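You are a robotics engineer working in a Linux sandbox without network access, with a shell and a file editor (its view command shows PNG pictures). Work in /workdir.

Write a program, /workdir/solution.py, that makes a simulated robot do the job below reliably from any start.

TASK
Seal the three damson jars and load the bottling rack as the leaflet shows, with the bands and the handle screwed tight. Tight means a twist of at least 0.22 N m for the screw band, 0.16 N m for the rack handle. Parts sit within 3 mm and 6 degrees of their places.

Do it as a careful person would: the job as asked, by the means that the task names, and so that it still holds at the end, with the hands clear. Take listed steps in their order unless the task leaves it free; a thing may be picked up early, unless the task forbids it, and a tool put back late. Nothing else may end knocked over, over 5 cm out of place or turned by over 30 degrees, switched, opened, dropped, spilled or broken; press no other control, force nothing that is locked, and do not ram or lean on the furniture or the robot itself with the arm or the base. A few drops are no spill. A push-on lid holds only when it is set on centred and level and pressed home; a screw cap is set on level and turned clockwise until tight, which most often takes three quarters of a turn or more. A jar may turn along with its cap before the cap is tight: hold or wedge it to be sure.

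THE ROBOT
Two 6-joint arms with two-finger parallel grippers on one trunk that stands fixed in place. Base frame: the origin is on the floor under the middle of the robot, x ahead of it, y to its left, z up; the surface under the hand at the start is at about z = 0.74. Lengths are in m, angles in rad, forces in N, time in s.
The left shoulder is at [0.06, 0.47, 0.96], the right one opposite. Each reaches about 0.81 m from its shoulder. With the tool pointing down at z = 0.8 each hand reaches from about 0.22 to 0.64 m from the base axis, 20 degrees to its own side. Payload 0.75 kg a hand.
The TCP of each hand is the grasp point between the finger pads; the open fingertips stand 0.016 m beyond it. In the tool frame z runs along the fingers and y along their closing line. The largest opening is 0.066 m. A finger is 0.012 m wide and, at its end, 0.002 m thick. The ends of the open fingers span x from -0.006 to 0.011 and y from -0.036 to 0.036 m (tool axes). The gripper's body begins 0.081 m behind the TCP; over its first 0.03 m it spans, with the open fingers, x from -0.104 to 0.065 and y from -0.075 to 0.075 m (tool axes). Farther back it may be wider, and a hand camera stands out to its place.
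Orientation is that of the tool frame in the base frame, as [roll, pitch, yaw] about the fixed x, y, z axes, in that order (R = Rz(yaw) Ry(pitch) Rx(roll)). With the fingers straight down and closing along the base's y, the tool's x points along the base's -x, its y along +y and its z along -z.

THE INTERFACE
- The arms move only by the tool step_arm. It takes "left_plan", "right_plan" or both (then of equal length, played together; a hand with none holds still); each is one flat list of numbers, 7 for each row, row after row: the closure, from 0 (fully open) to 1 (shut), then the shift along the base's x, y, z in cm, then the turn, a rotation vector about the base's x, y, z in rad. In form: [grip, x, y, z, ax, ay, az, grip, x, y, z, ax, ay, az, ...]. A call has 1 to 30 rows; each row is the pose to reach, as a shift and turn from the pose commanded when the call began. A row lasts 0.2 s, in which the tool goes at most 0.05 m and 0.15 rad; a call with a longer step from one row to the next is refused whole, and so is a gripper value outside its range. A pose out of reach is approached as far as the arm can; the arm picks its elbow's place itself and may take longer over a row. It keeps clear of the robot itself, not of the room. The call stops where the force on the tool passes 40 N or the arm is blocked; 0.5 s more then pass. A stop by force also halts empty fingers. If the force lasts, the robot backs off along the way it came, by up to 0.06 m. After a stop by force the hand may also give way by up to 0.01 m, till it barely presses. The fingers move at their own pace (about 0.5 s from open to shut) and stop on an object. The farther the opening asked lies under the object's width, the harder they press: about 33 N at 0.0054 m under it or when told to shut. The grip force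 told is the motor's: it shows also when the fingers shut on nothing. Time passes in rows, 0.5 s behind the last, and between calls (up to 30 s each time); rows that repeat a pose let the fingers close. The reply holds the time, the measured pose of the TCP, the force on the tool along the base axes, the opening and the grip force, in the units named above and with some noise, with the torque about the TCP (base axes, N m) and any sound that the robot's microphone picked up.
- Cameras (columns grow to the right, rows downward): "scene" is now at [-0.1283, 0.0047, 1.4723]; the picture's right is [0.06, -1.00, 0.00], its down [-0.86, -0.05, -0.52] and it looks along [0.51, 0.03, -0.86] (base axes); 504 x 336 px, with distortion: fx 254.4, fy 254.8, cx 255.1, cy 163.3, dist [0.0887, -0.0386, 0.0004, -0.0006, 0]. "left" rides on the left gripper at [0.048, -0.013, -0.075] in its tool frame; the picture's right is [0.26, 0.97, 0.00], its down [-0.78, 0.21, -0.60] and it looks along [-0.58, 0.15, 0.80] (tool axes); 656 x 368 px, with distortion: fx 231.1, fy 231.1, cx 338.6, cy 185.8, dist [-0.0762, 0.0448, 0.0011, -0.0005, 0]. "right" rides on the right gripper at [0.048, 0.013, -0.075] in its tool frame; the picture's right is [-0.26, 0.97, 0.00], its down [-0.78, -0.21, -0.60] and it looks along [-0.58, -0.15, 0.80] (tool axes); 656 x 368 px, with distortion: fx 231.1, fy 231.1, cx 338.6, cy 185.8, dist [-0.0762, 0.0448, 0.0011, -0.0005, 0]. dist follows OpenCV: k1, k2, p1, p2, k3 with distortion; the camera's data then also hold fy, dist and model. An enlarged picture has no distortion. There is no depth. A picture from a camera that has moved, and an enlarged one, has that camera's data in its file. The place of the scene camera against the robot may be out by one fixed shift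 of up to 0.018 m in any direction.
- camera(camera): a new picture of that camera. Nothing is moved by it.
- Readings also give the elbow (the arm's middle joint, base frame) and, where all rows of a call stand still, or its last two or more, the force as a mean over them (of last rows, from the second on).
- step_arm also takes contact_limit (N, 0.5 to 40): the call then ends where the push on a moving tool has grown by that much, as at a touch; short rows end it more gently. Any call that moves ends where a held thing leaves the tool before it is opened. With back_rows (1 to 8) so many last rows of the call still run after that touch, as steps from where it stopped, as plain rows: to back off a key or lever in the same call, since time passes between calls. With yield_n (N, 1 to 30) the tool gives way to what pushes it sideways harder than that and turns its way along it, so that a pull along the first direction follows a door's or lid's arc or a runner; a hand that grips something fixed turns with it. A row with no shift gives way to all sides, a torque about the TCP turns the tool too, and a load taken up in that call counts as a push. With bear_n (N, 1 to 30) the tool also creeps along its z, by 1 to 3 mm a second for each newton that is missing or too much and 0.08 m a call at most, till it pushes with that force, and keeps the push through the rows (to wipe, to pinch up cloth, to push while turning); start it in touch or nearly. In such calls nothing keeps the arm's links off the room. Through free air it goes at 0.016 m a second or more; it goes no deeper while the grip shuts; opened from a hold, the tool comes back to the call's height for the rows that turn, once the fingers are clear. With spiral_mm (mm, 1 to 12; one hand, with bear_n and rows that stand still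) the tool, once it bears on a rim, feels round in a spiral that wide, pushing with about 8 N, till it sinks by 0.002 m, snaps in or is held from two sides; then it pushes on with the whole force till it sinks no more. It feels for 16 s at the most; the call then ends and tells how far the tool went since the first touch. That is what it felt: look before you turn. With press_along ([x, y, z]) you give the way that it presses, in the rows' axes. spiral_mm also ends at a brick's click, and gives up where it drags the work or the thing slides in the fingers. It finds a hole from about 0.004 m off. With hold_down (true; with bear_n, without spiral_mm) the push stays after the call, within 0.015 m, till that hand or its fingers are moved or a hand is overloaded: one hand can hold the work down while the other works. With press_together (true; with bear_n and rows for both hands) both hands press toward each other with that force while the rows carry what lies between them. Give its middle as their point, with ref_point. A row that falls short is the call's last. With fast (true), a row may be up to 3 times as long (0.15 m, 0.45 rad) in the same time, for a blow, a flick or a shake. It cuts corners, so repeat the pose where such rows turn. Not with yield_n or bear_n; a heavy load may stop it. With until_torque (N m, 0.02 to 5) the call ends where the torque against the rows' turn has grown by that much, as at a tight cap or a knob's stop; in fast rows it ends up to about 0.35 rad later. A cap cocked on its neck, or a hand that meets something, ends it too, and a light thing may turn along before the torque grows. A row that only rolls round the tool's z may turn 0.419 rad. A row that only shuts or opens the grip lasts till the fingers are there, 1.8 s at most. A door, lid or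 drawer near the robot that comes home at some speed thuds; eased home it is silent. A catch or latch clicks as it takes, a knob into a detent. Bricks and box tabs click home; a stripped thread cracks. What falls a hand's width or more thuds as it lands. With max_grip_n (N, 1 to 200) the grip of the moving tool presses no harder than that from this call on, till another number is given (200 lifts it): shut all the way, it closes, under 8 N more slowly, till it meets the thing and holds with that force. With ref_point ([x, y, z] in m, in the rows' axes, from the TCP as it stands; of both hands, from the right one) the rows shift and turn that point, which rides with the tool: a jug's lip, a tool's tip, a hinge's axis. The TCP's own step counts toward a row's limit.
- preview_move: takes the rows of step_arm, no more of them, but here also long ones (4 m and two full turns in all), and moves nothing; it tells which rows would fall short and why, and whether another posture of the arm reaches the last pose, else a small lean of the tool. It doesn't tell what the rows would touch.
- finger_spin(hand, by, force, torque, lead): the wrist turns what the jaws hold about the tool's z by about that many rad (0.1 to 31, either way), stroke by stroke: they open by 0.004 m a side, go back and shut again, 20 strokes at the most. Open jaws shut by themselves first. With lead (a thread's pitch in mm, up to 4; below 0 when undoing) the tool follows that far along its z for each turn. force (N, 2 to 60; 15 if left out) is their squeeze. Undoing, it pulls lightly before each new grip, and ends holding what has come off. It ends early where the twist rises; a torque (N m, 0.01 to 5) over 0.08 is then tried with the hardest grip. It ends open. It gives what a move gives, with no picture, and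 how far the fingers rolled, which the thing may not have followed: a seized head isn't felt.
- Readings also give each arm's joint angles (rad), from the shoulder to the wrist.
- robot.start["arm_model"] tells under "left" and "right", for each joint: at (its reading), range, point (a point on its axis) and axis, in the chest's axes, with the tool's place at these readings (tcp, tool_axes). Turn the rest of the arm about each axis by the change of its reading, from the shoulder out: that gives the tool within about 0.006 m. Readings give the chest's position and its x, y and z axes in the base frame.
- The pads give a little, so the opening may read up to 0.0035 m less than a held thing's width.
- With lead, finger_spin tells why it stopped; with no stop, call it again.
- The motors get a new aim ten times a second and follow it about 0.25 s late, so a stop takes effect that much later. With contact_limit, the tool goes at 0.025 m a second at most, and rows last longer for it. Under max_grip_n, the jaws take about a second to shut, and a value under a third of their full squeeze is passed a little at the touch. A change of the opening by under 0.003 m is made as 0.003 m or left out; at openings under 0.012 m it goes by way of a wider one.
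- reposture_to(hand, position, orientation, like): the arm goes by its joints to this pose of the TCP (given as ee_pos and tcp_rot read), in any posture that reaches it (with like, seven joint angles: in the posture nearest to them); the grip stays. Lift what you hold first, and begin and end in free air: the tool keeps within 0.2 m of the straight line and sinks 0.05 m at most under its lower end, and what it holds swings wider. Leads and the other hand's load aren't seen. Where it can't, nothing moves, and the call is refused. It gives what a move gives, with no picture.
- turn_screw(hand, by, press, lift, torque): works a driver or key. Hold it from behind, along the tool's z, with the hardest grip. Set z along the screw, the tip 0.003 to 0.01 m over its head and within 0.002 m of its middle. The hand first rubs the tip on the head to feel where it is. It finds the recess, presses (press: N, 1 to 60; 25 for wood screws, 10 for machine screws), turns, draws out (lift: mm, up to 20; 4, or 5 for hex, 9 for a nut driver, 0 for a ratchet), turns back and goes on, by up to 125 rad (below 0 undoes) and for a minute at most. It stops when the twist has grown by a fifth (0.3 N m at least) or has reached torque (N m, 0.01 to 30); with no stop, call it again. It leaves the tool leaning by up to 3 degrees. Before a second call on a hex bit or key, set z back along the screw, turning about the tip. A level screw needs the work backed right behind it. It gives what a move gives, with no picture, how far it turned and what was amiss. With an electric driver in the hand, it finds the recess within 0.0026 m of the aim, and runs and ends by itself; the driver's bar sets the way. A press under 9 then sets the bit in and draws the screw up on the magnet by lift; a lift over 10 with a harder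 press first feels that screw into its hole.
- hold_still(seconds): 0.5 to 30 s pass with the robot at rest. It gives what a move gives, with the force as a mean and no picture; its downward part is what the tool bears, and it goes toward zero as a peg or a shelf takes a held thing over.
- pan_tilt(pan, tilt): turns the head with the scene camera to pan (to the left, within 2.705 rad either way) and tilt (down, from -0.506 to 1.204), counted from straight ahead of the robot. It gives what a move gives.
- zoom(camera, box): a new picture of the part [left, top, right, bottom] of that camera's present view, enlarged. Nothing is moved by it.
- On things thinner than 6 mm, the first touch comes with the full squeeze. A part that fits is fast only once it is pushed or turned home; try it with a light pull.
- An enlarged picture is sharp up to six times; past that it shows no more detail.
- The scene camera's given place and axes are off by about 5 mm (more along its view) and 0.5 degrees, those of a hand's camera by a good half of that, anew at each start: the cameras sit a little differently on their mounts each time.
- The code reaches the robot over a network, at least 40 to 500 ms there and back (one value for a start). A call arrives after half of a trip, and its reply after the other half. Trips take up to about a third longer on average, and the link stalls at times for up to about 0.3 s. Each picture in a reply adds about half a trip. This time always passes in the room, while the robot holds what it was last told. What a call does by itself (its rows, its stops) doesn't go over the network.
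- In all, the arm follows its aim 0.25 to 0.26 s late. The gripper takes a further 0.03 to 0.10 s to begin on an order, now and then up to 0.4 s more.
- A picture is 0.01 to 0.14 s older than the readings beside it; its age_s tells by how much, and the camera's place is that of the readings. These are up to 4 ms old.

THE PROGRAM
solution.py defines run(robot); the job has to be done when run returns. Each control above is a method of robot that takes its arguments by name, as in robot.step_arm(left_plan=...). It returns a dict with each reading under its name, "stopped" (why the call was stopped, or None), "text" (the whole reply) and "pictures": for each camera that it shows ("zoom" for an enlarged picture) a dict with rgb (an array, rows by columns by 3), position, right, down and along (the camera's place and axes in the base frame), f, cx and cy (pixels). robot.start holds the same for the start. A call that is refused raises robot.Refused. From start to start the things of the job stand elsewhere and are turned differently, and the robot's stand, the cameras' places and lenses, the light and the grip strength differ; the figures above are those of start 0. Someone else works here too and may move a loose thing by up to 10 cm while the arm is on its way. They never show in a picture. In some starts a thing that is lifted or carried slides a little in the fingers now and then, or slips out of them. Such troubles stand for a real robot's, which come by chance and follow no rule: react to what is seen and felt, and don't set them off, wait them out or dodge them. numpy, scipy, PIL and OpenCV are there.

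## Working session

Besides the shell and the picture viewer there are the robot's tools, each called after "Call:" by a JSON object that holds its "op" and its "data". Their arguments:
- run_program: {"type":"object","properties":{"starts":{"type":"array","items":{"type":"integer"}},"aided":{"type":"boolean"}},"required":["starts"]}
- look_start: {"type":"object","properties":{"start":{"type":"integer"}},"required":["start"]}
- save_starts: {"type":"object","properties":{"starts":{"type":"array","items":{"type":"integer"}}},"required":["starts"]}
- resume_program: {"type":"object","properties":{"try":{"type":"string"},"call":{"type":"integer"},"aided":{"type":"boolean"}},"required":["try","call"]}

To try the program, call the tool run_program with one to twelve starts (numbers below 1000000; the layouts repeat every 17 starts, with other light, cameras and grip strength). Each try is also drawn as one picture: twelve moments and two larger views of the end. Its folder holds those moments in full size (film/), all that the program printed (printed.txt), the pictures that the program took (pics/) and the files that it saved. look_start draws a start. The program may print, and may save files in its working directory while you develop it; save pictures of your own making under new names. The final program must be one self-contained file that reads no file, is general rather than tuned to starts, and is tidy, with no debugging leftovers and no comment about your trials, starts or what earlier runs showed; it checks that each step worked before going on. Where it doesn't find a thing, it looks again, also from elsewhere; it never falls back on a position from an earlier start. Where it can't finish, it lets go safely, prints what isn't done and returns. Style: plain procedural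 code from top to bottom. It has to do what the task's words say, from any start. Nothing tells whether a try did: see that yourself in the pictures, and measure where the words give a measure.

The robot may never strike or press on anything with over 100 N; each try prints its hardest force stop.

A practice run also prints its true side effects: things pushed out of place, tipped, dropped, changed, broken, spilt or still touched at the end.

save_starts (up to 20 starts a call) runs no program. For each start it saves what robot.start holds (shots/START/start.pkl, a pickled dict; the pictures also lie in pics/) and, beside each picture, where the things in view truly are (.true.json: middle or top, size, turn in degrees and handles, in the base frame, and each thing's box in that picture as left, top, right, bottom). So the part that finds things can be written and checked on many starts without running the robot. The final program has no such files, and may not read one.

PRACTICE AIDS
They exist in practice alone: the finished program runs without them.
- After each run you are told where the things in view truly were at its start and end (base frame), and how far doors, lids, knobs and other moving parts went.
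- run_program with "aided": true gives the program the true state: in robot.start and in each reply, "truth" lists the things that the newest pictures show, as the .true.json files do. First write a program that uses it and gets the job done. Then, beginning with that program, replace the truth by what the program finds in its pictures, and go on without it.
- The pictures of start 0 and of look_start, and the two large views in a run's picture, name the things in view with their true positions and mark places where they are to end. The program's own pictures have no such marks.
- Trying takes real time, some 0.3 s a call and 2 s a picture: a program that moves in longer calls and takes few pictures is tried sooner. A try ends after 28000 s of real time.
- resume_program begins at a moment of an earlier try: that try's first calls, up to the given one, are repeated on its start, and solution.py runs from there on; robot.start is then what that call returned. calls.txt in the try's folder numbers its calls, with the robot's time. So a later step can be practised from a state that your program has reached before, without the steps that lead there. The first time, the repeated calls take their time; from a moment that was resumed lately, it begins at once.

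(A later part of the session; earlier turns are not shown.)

```bash
cd /workdir && cat src/h_plan.py src/i_hands.py
```

```text
# ---------------------------------------------------------------- choosing grips

STROKE_STEP = np.pi / 24
REGRIP_COST = 5.0
UPRIGHT = (0, 12, -12, 24, -24, 35, -35, 45, -45, 55)
LYING = (0, 10, 20, 30, 35, -35, 45, -45, 55, -55, 65, -65, 78, -78, 90, -90, 110, -110)
# Where a part is held: height on it (mm), width there (mm), how far off its axis (mm), how far behind the fingertips
# (mm), a cost, and the angles (degrees) between the tool and the part's axis.
HOLDS = {
    "jar": [(79, 53, 0, 7, 0, UPRIGHT)],
    "ring": [(1.2, 5, 23.5, 4.4, 0, UPRIGHT), (1.2, 5, -23.5, 4.4, 0, UPRIGHT)],
    "lid": [(5, 52, 0, 4.2, 0, UPRIGHT)],
    "band": [(15, 60, 0, 8, 0, UPRIGHT)],
    "handle": [(117, 34, 0, 7, 0, LYING), (83, 15, 0, 4, 1, (70, -70, 90, -90, 110, -110))],
    "thermometer": [(91.5, 42, 0, 7, 0, LYING), (66, 4.5, 0, 5, 1, (70, -70, 90, -90, 110, -110, 128, -128, 136, -136)),
                    (45, 4.5, 0, 6, 1, (150, -150, 165, -165))],
}
# What a part sits on, how high over that part's foot, and how deep it goes over or into it.
BASE = {"jar": "rack", "ring": "jar", "lid": "jar", "band": "jar", "handle": "rack", "thermometer": "handle"}
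SEAT = {"jar": 0.004, "ring": 0.084, "lid": 0.0868, "band": 0.0806, "handle": 0.024, "thermometer": 0.05}
DEPTH = {"jar": 0.022, "ring": 0.008, "lid": 0.0055, "band": 0.017, "handle": 0.01, "thermometer": 0.085}
SEAT_LEAN = {"handle": 21, "thermometer": 36}


def pad_point(up, below):
    """The middle of the finger's face where it stands this far above its lowest corner, up being a tool direction."""
    rim = np.array([finger_section(back, 0, 1)[corner] for back, corner in ((40, 0), (0, 0), (0, 2), (40, 2))])
    heights = rim @ up - (rim @ up).min() - below
    cuts = [a + (b - a) * p / (p - q) for a, b, p, q in zip(rim, rim[1:], heights, heights[1:]) if p * q < 0]
    return np.mean(cuts, axis=0) * [1, 0, 1]


def grips(kind):
    """The ways to hold a part; "pose" is the part's pose in the tool's frame."""
    found = []
    for height, width, aside, back, cost, leans in HOLDS[kind]:
        for lean in np.radians(leans):
            R = (ry(-lean) @ DOWN).T
            pad = np.array([PAD - 0.07e-3 * back, 0, TIP - back / 1e3])
            if kind in ("ring", "lid"):
                pad = pad_point(R[:, 2], back / 1e3)
            found.append({"pose": (pad - R @ [0, aside / 1e3, height / 1e3], R), "pad": pad, "lean": lean,
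                          "cost": cost + 0.15 * (lean < 0),
                          "width": width / 1e3, "opening": min(MAX_OPENING, (width + (8 if width < 20 else 16)) / 1e3)})
    return found


def way_out(tool):
    """The direction in which open fingers come and go."""
    return unit(UP - tool[1][:, 2])


def posture_cost(q):
    """Stretched, twisted and nearly singular postures are less exact."""
    limits = np.exp(-(np.minimum(q - JOINT_MIN, JOINT_MAX - q)) / 0.12).sum()
    return float(limits + 2 * np.exp((JOINT_MIN[2] - q[2]) / 0.3) + 0.25 * q[3] ** 2 + 0.02 * q[5] ** 2)


def tool_at(pose, grip, spin):
    return compose((pose[0], pose[1] @ rz(spin)), invert(grip["pose"]))


def stance_cost(hand, tool, spheres, skip, bound=np.inf, rise=0.02):
    """How awkward it is to have the tool there and to come and go; infinite where it cannot be done."""
    askew = 6 * tool[1][2, 1] ** 2
    q = joints_for(hand, tool, 0.02) if tool[1][2, 2] < -0.4 and askew < bound else None
    if q is None or posture_cost(q) + askew > bound:
        return np.inf
    around = arm_spheres(hand, q, spheres)
    solid = around[around[:, 3] > 0]
    room = min(gap(around, skip, 0.015), gap(solid, skip, 0.02) - 0.004, headroom(solid) - 0.004)
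    out = joints_for(hand, shifted(tool, 0.035 * way_out(tool)), 0.02)
    up = joints_for(hand, shifted(tool, rise * UP), 0.02)
    if room < 0.001 or headroom(around) < -0.004 or out is None or up is None or np.abs(up - q).max() > 1:
        return np.inf
    for share in (0.5, 1):
        room = min(room, gap(around + np.r_[0.035 * share * way_out(tool), 0], skip, 0.015))
    cost = max(posture_cost(q), posture_cost(up)) + 2.5 * np.exp(-room / 0.004) + askew
    return cost if room > 0.001 else np.inf


def spins(pose):
    """Turns about a part's axis that are worth trying; the first has the jaws level."""
    axis = pose[1][:, 2]
    if abs(axis[2]) > 0.985:
        return np.arange(24) * np.pi / 12
    level = pose[1].T @ cross(UP, axis)
    first = np.arctan2(level[1], level[0]) - np.pi / 2
    return [first + half + off for off in (0, 0.2, -0.2, 0.35, -0.35, 0.5, -0.5, 0.6, -0.6) for half in (0, np.pi)]


def best_stance(hand, pose, grip, skip, rise=0.02):
    """The cost and tool pose of the best way to have the jaws round a part that has this pose."""
    spheres, best = hand_spheres(grip["opening"]), (np.inf, None)
    for spin in spins(pose):
        tool = tool_at(pose, grip, spin)
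        cost = stance_cost(hand, tool, spheres, skip, best[0], rise)
        if cost < best[0]:
            best = cost, tool
    return best


def stances(kind, pose, skip, rise=0.02):
    """For each hand and grip (by its number) that can be had at this pose, the cost."""
    found = {}
    for hand in SIDE:
        if norm((pose[0] - SHOULDER[hand])[:2]) < 0.8 + HEIGHT[kind]:
            for number, grip in enumerate(grips(kind)):
                cost, tool = best_stance(hand, pose, grip, skip, rise)
                if tool is not None:
                    cost += grip["cost"] + WORLD["mishaps"].count((kind, hand, number))
                    found[hand, number] = cost + 1.5 * (1 + tool[1][2, 2])
    return found


def best_stroke(hand, pose, grip, skip):
    """Tool poses, a step apart, along the longest clockwise turn of a part that this grip can make."""
    spheres, run, best = hand_spheres(grip["opening"]), [], []
    tools = [tool_at(pose, grip, -i * STROKE_STEP) for i in range(round(2 * np.pi / STROKE_STEP))]
    free = [stance_cost(hand, tool, spheres, skip, 3.0) < np.inf for tool in tools]
    for tool, usable in zip(2 * tools, 2 * free):
        if not usable or run and np.abs(joints_for(hand, tool) - joints_for(hand, run[-1])).max() > 3 * STROKE_STEP:
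            run = []
        run = run + [tool] if usable else []
        best = max(best, run, key=len)
    return best


# ---------------------------------------------------------------- choosing the next move

def loose(*kinds):
    return [part for part in WORLD["parts"] if not part.get("done") and (part["kind"] in kinds or not kinds)]


def stack(place):
    """The parts that are in a cup (0, 1, 2) or on the stud (3)."""
    return [part for part in WORLD["parts"] if part.get("place") == place]


def open_places(kind):
    """The places that are ready for a part of this kind."""
    before = {"jar": 0, "ring": 1, "lid": 2, "band": 3, "handle": 0, "thermometer": 1}[kind]
    places = (3,) if kind in ("handle", "thermometer") else (0, 1, 2)
    return [place for place in places if sum(bool(part.get("done")) for part in stack(place)) == before]


def base_of(kind, place):
    return WORLD["rack"] if BASE[kind] == "rack" else next(part for part in stack(place) if part["kind"] == BASE[kind])


def seat_of(kind, place):
    p, R = base_of(kind, place)["pose"]
    return p + R @ (SEAT[kind] * UP + (CUPS[place] if kind == "jar" else 0)), EYE


def lying_on(part):
    """The loose parts that lie over this one."""
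    def covered(a, b):
        eye = a["pose"][0] + 50 * UP
        p, R = b["pose"]
        return hidden(R.T @ (eye - p), (outline(a["kind"], a["pose"], eye, 0.002)[0] - p) @ R, SHAPE[b["kind"]]).sum()

    return [other for other in loose() if other is not part and covered(part, other) > covered(other, part)]


def resting_poses(part):
    """Poses in which a part can be put down on the bare table: some for each arm and some for both."""
    kind, table = part["kind"], WORLD["table"]
    spots = [p for p in table_grid(0.02).reshape(-1, 3) if cv2.pointPolygonTest(table, p[:2].tolist(), True) > 0.02]
    room = np.array([gap(np.r_[p + 0.008 * UP, 0][None], [part], 0.1) for p in spots])
    far = np.array([[norm((p - SHOULDER[hand])[:2]) for hand in SIDE] for p in spots])
    chosen, poses = [], []
    for awkward in 2 * [np.abs(far[:, 0] - 0.43), np.abs(far[:, 1] - 0.43), far.max(1), 2 * far.max(1)]:
        fresh = np.array([all(norm(p - other) > 0.07 for other in chosen) for p in spots])
        chosen.append(spots[np.argmax(np.minimum(room, SIZE[kind] + 0.04) - 0.2 * awkward + fresh + (room > 0.04))])
    tilts = {"handle": (0, 88.3), "thermometer": (78, 90, 180)}.get(kind, (0,))
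    for spot, tilt in itertools.product(chosen, np.radians(tilts)):
        for a in np.arange(8 if np.sin(tilt) > 0.5 else 1) * np.pi / 4:
            R = rz(a) @ ry(tilt)
            pose = np.r_[(spot - 0.7 * HEIGHT[kind] * R[:, 2])[:2], resting(kind, R)], R
            spheres = carried(pose, part_spheres(kind))
            if gap(spheres, [part]) > 0.012 and cv2.pointPolygonTest(table, pose[0][:2].tolist(), True) > 0:
                poses.append(pose)
    return poses


def detour(part, starts, goals):
    """The cheapest way to a grip among goals by putting the part down once or twice.

    Gives its cost, and the first move: hand and grip number, and the pose to put it down in.
    """
    stops = [(pose, with_full_rack(stances, part["kind"], pose, [part])) for pose in resting_poses(part)]
    held, best = {key: (cost, key, None) for key, cost in starts.items()}, (np.inf, None, None)
    for _ in range(2):
        before, held = held, {}
        for pose, here in stops:
            shared = [key for key in here if key in before]
            if shared:
                key = min(shared, key=lambda key: before[key][0] + here[key])
                cost, first, stop = before[key]
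                cramped = 60 * (0.03 - gap(carried(pose, part_spheres(part["kind"])), [part]))
                for then in here:
                    total = cost + here[key] + here[then] + cramped + REGRIP_COST
                    if total < held.get(then, (np.inf,))[0]:
                        held[then] = total, first, stop or pose
        for key in set(held) & set(goals):
            if held[key][0] + goals[key] < best[0]:
                best = (held[key][0] + goals[key],) + held[key][1:]
    return best


def seat_stances(kind, place, part):
    """The costs of the grips that can seat a part; a long one's foot has to be in the hand camera's view."""
    found = stances(kind, seat_of(kind, place), [part] + stack(place), DEPTH[kind] + 0.015)
    leans = [np.degrees(grip["lean"]) for grip in grips(kind)]
    return {key: cost * (3 if kind == "handle" else 1.5) for key, cost in found.items()
            if kind not in SEAT_LEAN or -1 < leans[key[1]] < SEAT_LEAN[kind]}


def clearing_move(part, depth=0):
    """The move (part, hand and grip, pose) that puts a part, or first what is in its way, aside."""
    starts = stances(part["kind"], part["pose"], [part])
    if lying_on(part) or not starts:
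        return unblocking_move(part, depth)
    _, key, pose = detour(part, starts, {(hand, n): 0.5 * grip["cost"] + 2 * abs(abs(grip["lean"]) - 0.8) for hand in SIDE
                                         for n, grip in enumerate(grips(part["kind"]))})
    if key is None:
        raise RuntimeError(f"the {part['kind']} cannot be put aside")
    return part, key, pose


def unblocking_move(part, depth=0):
    """The move that takes away what lies on a part or keeps the fingers from it."""
    spheres = carried(part["pose"], part_spheres(part["kind"]))
    near = [other for other in loose() if other is not part and gap_to_part(spheres, other["kind"], other["pose"]) < 0.12]
    freeing = [some for n in (1, 2) for some in itertools.combinations(near, n)
               if not lying_on(part) and stances(part["kind"], part["pose"], [part, *some])]
    if depth > 2 or not freeing and not lying_on(part):
        raise RuntimeError(f"the {part['kind']} cannot be reached")
    return clearing_move((lying_on(part) or freeing[0])[0], depth + 1)


def with_full_rack(function, *arguments):
    """The function's result as it would be with a jar in each cup."""
    parts = WORLD["parts"]
    WORLD["parts"] = parts + [{"kind": "jar", "pose": shifted(seat_of("jar", place), 0.006 * UP), "done": True}
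                              for place in open_places("jar")]
    result = function(*arguments)
    WORLD["parts"] = parts
    return result


def in_the_way(part, kind):
    """Whether a part has to go before those of this kind are loaded: it lies on the rack, or jars would shut it in."""
    if gap_to_part(carried(part["pose"], part_spheres(part["kind"])) - [0, 0, 0.004, 0], "rack", WORLD["rack"]["pose"]) < 0:
        return True
    arguments = part["kind"], part["pose"], [part]
    return kind == "jar" and not with_full_rack(stances, *arguments) and bool(stances(*arguments))


def next_move(kind):
    """What to do next for a part of this kind: the part, the hand and grip, and a place's number or a pose to go to."""
    parts, places = loose(kind), open_places(kind)
    for other in loose():
        if other["kind"] != kind and in_the_way(other, kind):
            return clearing_move(other)
    if not parts:
        raise RuntimeError(f"no {kind} is found")
    starts = [{} if lying_on(part) else stances(kind, part["pose"], [part]) for part in parts]
    goals = [seat_stances(kind, place, parts[0]) for place in places]
    direct = {(i, j): min([(start[key] + goal[key], key) for key in start if key in goal] + [(3 * REGRIP_COST, ())])
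              for i, start in enumerate(starts) for j, goal in enumerate(goals)}
    pairings = [list(zip(some, order_)) for some in itertools.permutations(range(len(parts)), min(len(parts), len(places)))
                for order_ in itertools.permutations(range(len(places)), len(some))]
    pairs = min(pairings, key=lambda pairs: sum(direct[pair][0] for pair in pairs))
    i, j = max(pairs, key=lambda pair: (bool(starts[pair[0]]), min(goals[pair[1]].values(), default=0)))
    if not starts[i]:
        return unblocking_move(parts[i])
    cost, key = direct[i, j]
    if cost > 2 * REGRIP_COST:
        longer, first, pose = detour(parts[i], starts[i], goals[j])
        if longer < cost or not key:
            if first is None:
                raise RuntimeError(f"no way is found to bring the {kind} to its place")
            return parts[i], first, pose
    return parts[i], key, places[j]


# ---------------------------------------------------------------- taking and setting down

SQUEEZE = {"ring": 12, "lid": 25}
WEIGHT = {"jar": 2.7, "handle": 0.8}
LEAST_FIT = {"jar": 0.38, "ring": 0.45, "lid": 0.45, "band": 0.45, "handle": 0.55, "thermometer": 0.42, "rack": 0.4}


def covers_of(parts):
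    """All parts but these, where they now are."""
    return [(other["kind"], compose(tool_pose(other["hand"]), other["grip"]) if other.get("hand") else other["pose"])
            for other in WORLD["parts"] if not any(other is part for part in parts)]


def refit(view, parts, search, spread, reach=0.001, sway=0.0):
    """Find parts, which move as one, again near where they are thought to be; tells whether they are there.

    With sway (rad), a single part is also tried leaning by that much.
    """
    kind, pose, covers = parts[0]["kind"], parts[0]["pose"], covers_of(parts)
    fit = align([view], [(part["kind"], part["pose"]) for part in parts], spread, search, covers, reach)
    if sway and fit["good"] < 0.8:
        leaning = polish([view], kind, pose, search, sway, covers)
        fit = leaning if leaning["good"] > fit["good"] + 0.1 else fit
    if fit["good"] < LEAST_FIT[kind] or fit["count"] < 40:
        return False
    change = compose(fit["pose"], invert(pose))
    for part in [part for part in WORLD["parts"] if part.get("done")] if kind == "rack" else parts:
        part["pose"] = compose(change, part["pose"])
    return True


def in_sight(hand, q, kind, pose, near, reach=0.05):
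    """The share of a part's edges within reach of a point that a hand's camera would see at readings q."""
    arm = ARM[hand]
    view = dict(arm["lens"], pose=camera_pose(hand, q), tool=tool_pose(hand, q), mask=np.zeros(arm["lens"]["rgb"].shape[:2], bool))
    mask_fingers(view, arm["width"])
    held = [(arm["held"]["kind"], compose(view["tool"], arm["held"]["grip"]))] if arm["held"] else []
    covers = [other for other in others_than() if other[1] is not pose]
    every, (P, pixels, _) = seen_edges(view, kind, pose)[0], seen_edges(view, kind, pose, held + covers)
    seen = P[in_view(view, pixels, 12)]
    return (np.linalg.norm(seen - near, axis=1) < reach).sum() / ((np.linalg.norm(every - near, axis=1) < reach).sum() + 1)


def look_from(hand, tool, rises, part, near, reach=0.05):
    """Take the tool over a pose, by one of the rises, to where its camera has the best view of a part near a point."""
    spheres, choices, steps = tool_spheres(hand), [], np.linspace(-1.2e3, 1.2e3, 7) * reach
    for offset in lattice(steps, steps, 1e3 * np.array(rises)):
        q = joints_for(hand, shifted(tool, offset), 0.02)
        room = gap(arm_spheres(hand, q, spheres), (), 0.016) if q is not None and norm(offset[:2]) < 1.3 * reach else 0
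        if room > 0.008:
            steep = unit(camera_pose(hand, q)[0] - near)[2]
            choices.append((in_sight(hand, q, part["kind"], part["pose"], near, reach) + 0.5 * min(steep, 0.85)
                            - 0.1 * norm(offset) / reach - 0.05 * posture_cost(q) + 15 * room, q))
    if not choices:
        raise RuntimeError(f"the {hand} arm cannot get over the {part['kind']}")
    travel(hand, max(choices, key=lambda choice: choice[0])[1])


def stance(hand, pose, grip, skip, rise=0.02):
    tool = best_stance(hand, pose, grip, skip, rise)[1]
    if tool is None:
        raise RuntimeError(f"the {hand} hand has no room there")
    return tool


def facing(pose, grip, tool):
    """The tool pose for this grip on a part that is turned most nearly like tool."""
    R = pose[1].T @ tool[1] @ grip["pose"][1]
    return tool_at(pose, grip, np.arctan2(R[1, 0] - R[0, 1], R[0, 0] + R[1, 1]))


def holds(hand, grip):
    """Whether the jaws have stopped at the width of this grip."""
    return max(0.0015, grip["width"] - 0.005) < ARM[hand]["width"] < grip["width"] + 0.003


def reach_round(hand, part, grip, tool):
    """Look at a part from close by and bring the open jaws round it, the tool being turned about like tool."""
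    kind = part["kind"]
    sway = 0.06 if kind in TILTS else 0.01
    park(OTHER[hand])
    set_jaws(hand, grip["opening"])
    for distance, search in ((0.06, 0.02), (0.022, 0.004)):
        q = joints_for(hand, shifted(tool, distance * way_out(tool)))
        travel(hand, reachable(hand, shifted(tool, 0.035 * way_out(tool))) if q is None else q)
        view = hand_view(hand, surroundings(kind, part["pose"], search + 0.003))
        if not refit(view, [part], search, [0.01, 0.01, 0.004, sway, sway, sway]):
            raise RuntimeError(f"the {kind} is not where it was")
        tool = facing(part["pose"], grip, tool)
    settle(hand, shifted(tool, 0.02 * way_out(tool)), grip["pad"], [0.0015, 0.0015, 0.003, 0.03], 3)
    glide(hand, shifted(tool, 0.002 * UP), 0.005, free=False)
    if settle(hand, tool, grip["pad"], [0.0015, 0.0015, 0.001, 0.03], 5) > 5:
        raise RuntimeError(f"the fingers do not get round the {kind}")


def grasp(hand, part, grip, tool, force):
    """Shut the jaws on a part; gives the tool's pose just before they shut."""
    reach_round(hand, part, grip, tool)
    tool = tool_pose(hand)
    set_jaws(hand, 0, force)
    if not holds(hand, grip):
        raise RuntimeError(f"the jaws have missed the {part['kind']}")
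    return tool


def lift(hand):
    """Raise the held part straight up till it is free of what it was in or round."""
    arm = ARM[hand]
    kind, pose = arm["held"]["kind"], compose(tool_pose(hand), arm["held"]["grip"])
    points = np.vstack([carried(other[1], part_spheres(other[0])) for other in others_than()])[:, :3]
    near = points[np.linalg.norm((points - middle(kind, pose))[:, :2], axis=1) < RADIUS[kind] + 0.005]
    height = max(0.04, near[:, 2].max(initial=0) - TABLE - headroom(carried(pose, part_spheres(kind))) + 0.015)
    drive(hand, [raised(hand, arm["q"], z) for z in np.r_[0.003, 0.008, np.arange(0.015, height, 0.012), height]])


def take(hand, part, grip):
    """Grip a part and lift it; the jaws have centred it between them."""
    arm, kind = ARM[hand], part["kind"]
    tool = grasp(hand, part, grip, stance(hand, part["pose"], grip, [part]), SQUEEZE.get(kind, 200))
    p, R = compose(invert(tool), part["pose"])
    centre = p + R[:, 2] * ((grip["pad"] - p) @ R[:, 2])
    square = swing(R[:, 2], R[:, 2] * [1, 0, 1])
    part["grip"] = centre * [1, 0, 1] + grip["pose"][0] * [0, 1, 0] + square @ (p - centre), square @ R
    part["hold"], part["hand"], arm["held"], arm["weight"] = grip, hand, part, WEIGHT.get(kind, 0.2)
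    lift(hand)


def see_foot(view):
    """Learn from a close picture of a long part's foot how it has swung between the fingers."""
    part = ARM[view["hand"]]["held"]
    kind, pose, covers = part["kind"], compose(view["tool"], part["grip"]), covers_of([part])
    pad = view["tool"][0] + view["tool"][1] @ part["hold"]["pad"]
    fit = refine(lambda motion: [(view, None) + seen_edges(view, kind, moved(pose, pad, motion), covers)],
                 pad, [0.0001] * 3 + [0.01] * 3, np.zeros(6), 0.0008)
    part["grip"] = compose(invert(view["tool"]), moved(pose, pad, fit["motion"]))


def check_grip(hand, *points):
    """See how the part lies in the fingers, in a picture that also shows the points; gives that picture."""
    part = ARM[hand]["held"]
    view = hand_view(hand, np.vstack([surroundings(part["kind"], compose(tool_pose(hand), part["grip"]), 0.01), *points]))
    part["pose"] = compose(view["tool"], part["grip"])
    if part["kind"] == "jar":
        refit(view, [part], 0.0, [0.001] * 3 + [0.02] * 3)
    elif not refit(view, [part], 0.007, [0.003] * 3 + [0.08] * 3, 0.002, 0.25):
        raise RuntimeError(f"the {part['kind']} is not in the fingers as it was")
    part["grip"] = compose(invert(view["tool"]), part["pose"])
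    if not holds(hand, part["hold"]):
        raise RuntimeError(f"the {part['kind']} has slipped")
    return view


def tool_for(hand, pose, like, skip):
    """The tool pose, turned about like this one if it can be, that brings the held part to a pose."""
    part = ARM[hand]["held"]
    grip = dict(part["hold"], pose=part["grip"])
    tool = facing(pose, grip, like)
    return tool if joints_for(hand, tool, 0.01) is not None else stance(hand, pose, grip, skip)


def height_over(hand, pose):
    return compose(tool_pose(hand), ARM[hand]["held"]["grip"])[0][2] - pose[0][2]


def let_go(hand, opening):
    """Stop pressing, open the jaws and draw them away."""
    arm, tool = ARM[hand], tool_pose(hand)
    if arm["held"]:
        arm["held"].update(pose=compose(tool, arm["held"]["grip"]), hand=None)
    arm["held"], arm["weight"] = None, 0.0
    drive(hand, [arm["q"]], free=False)
    set_jaws(hand, opening)
    glide(hand, shifted(tool, 0.035 * way_out(tool)), 0.007)


def put_down(hand, pose):
    """Lay the held part on the table, and see how it has come to rest."""
    part = ARM[hand]["held"]
    tool = stance(hand, pose, part["hold"], [part])
    travel(hand, raised(hand, reachable(hand, tool), 0.05))
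    check_grip(hand)
    tool = tool_for(hand, pose, tool, [part])
    glide(hand, shifted(tool, 0.008 * UP))
    glide(hand, shifted(tool, -0.001 * UP), 0.002, free=False)
    let_go(hand, part["hold"]["opening"])
    view = hand_view(hand, surroundings(part["kind"], part["pose"], 0.02))
    if not refit(view, [part], 0.006, [0.005] * 3 + [0.08] * 3) and not inspect(part):
        raise RuntimeError(f"the {part['kind']} has not stayed where it was put")
```

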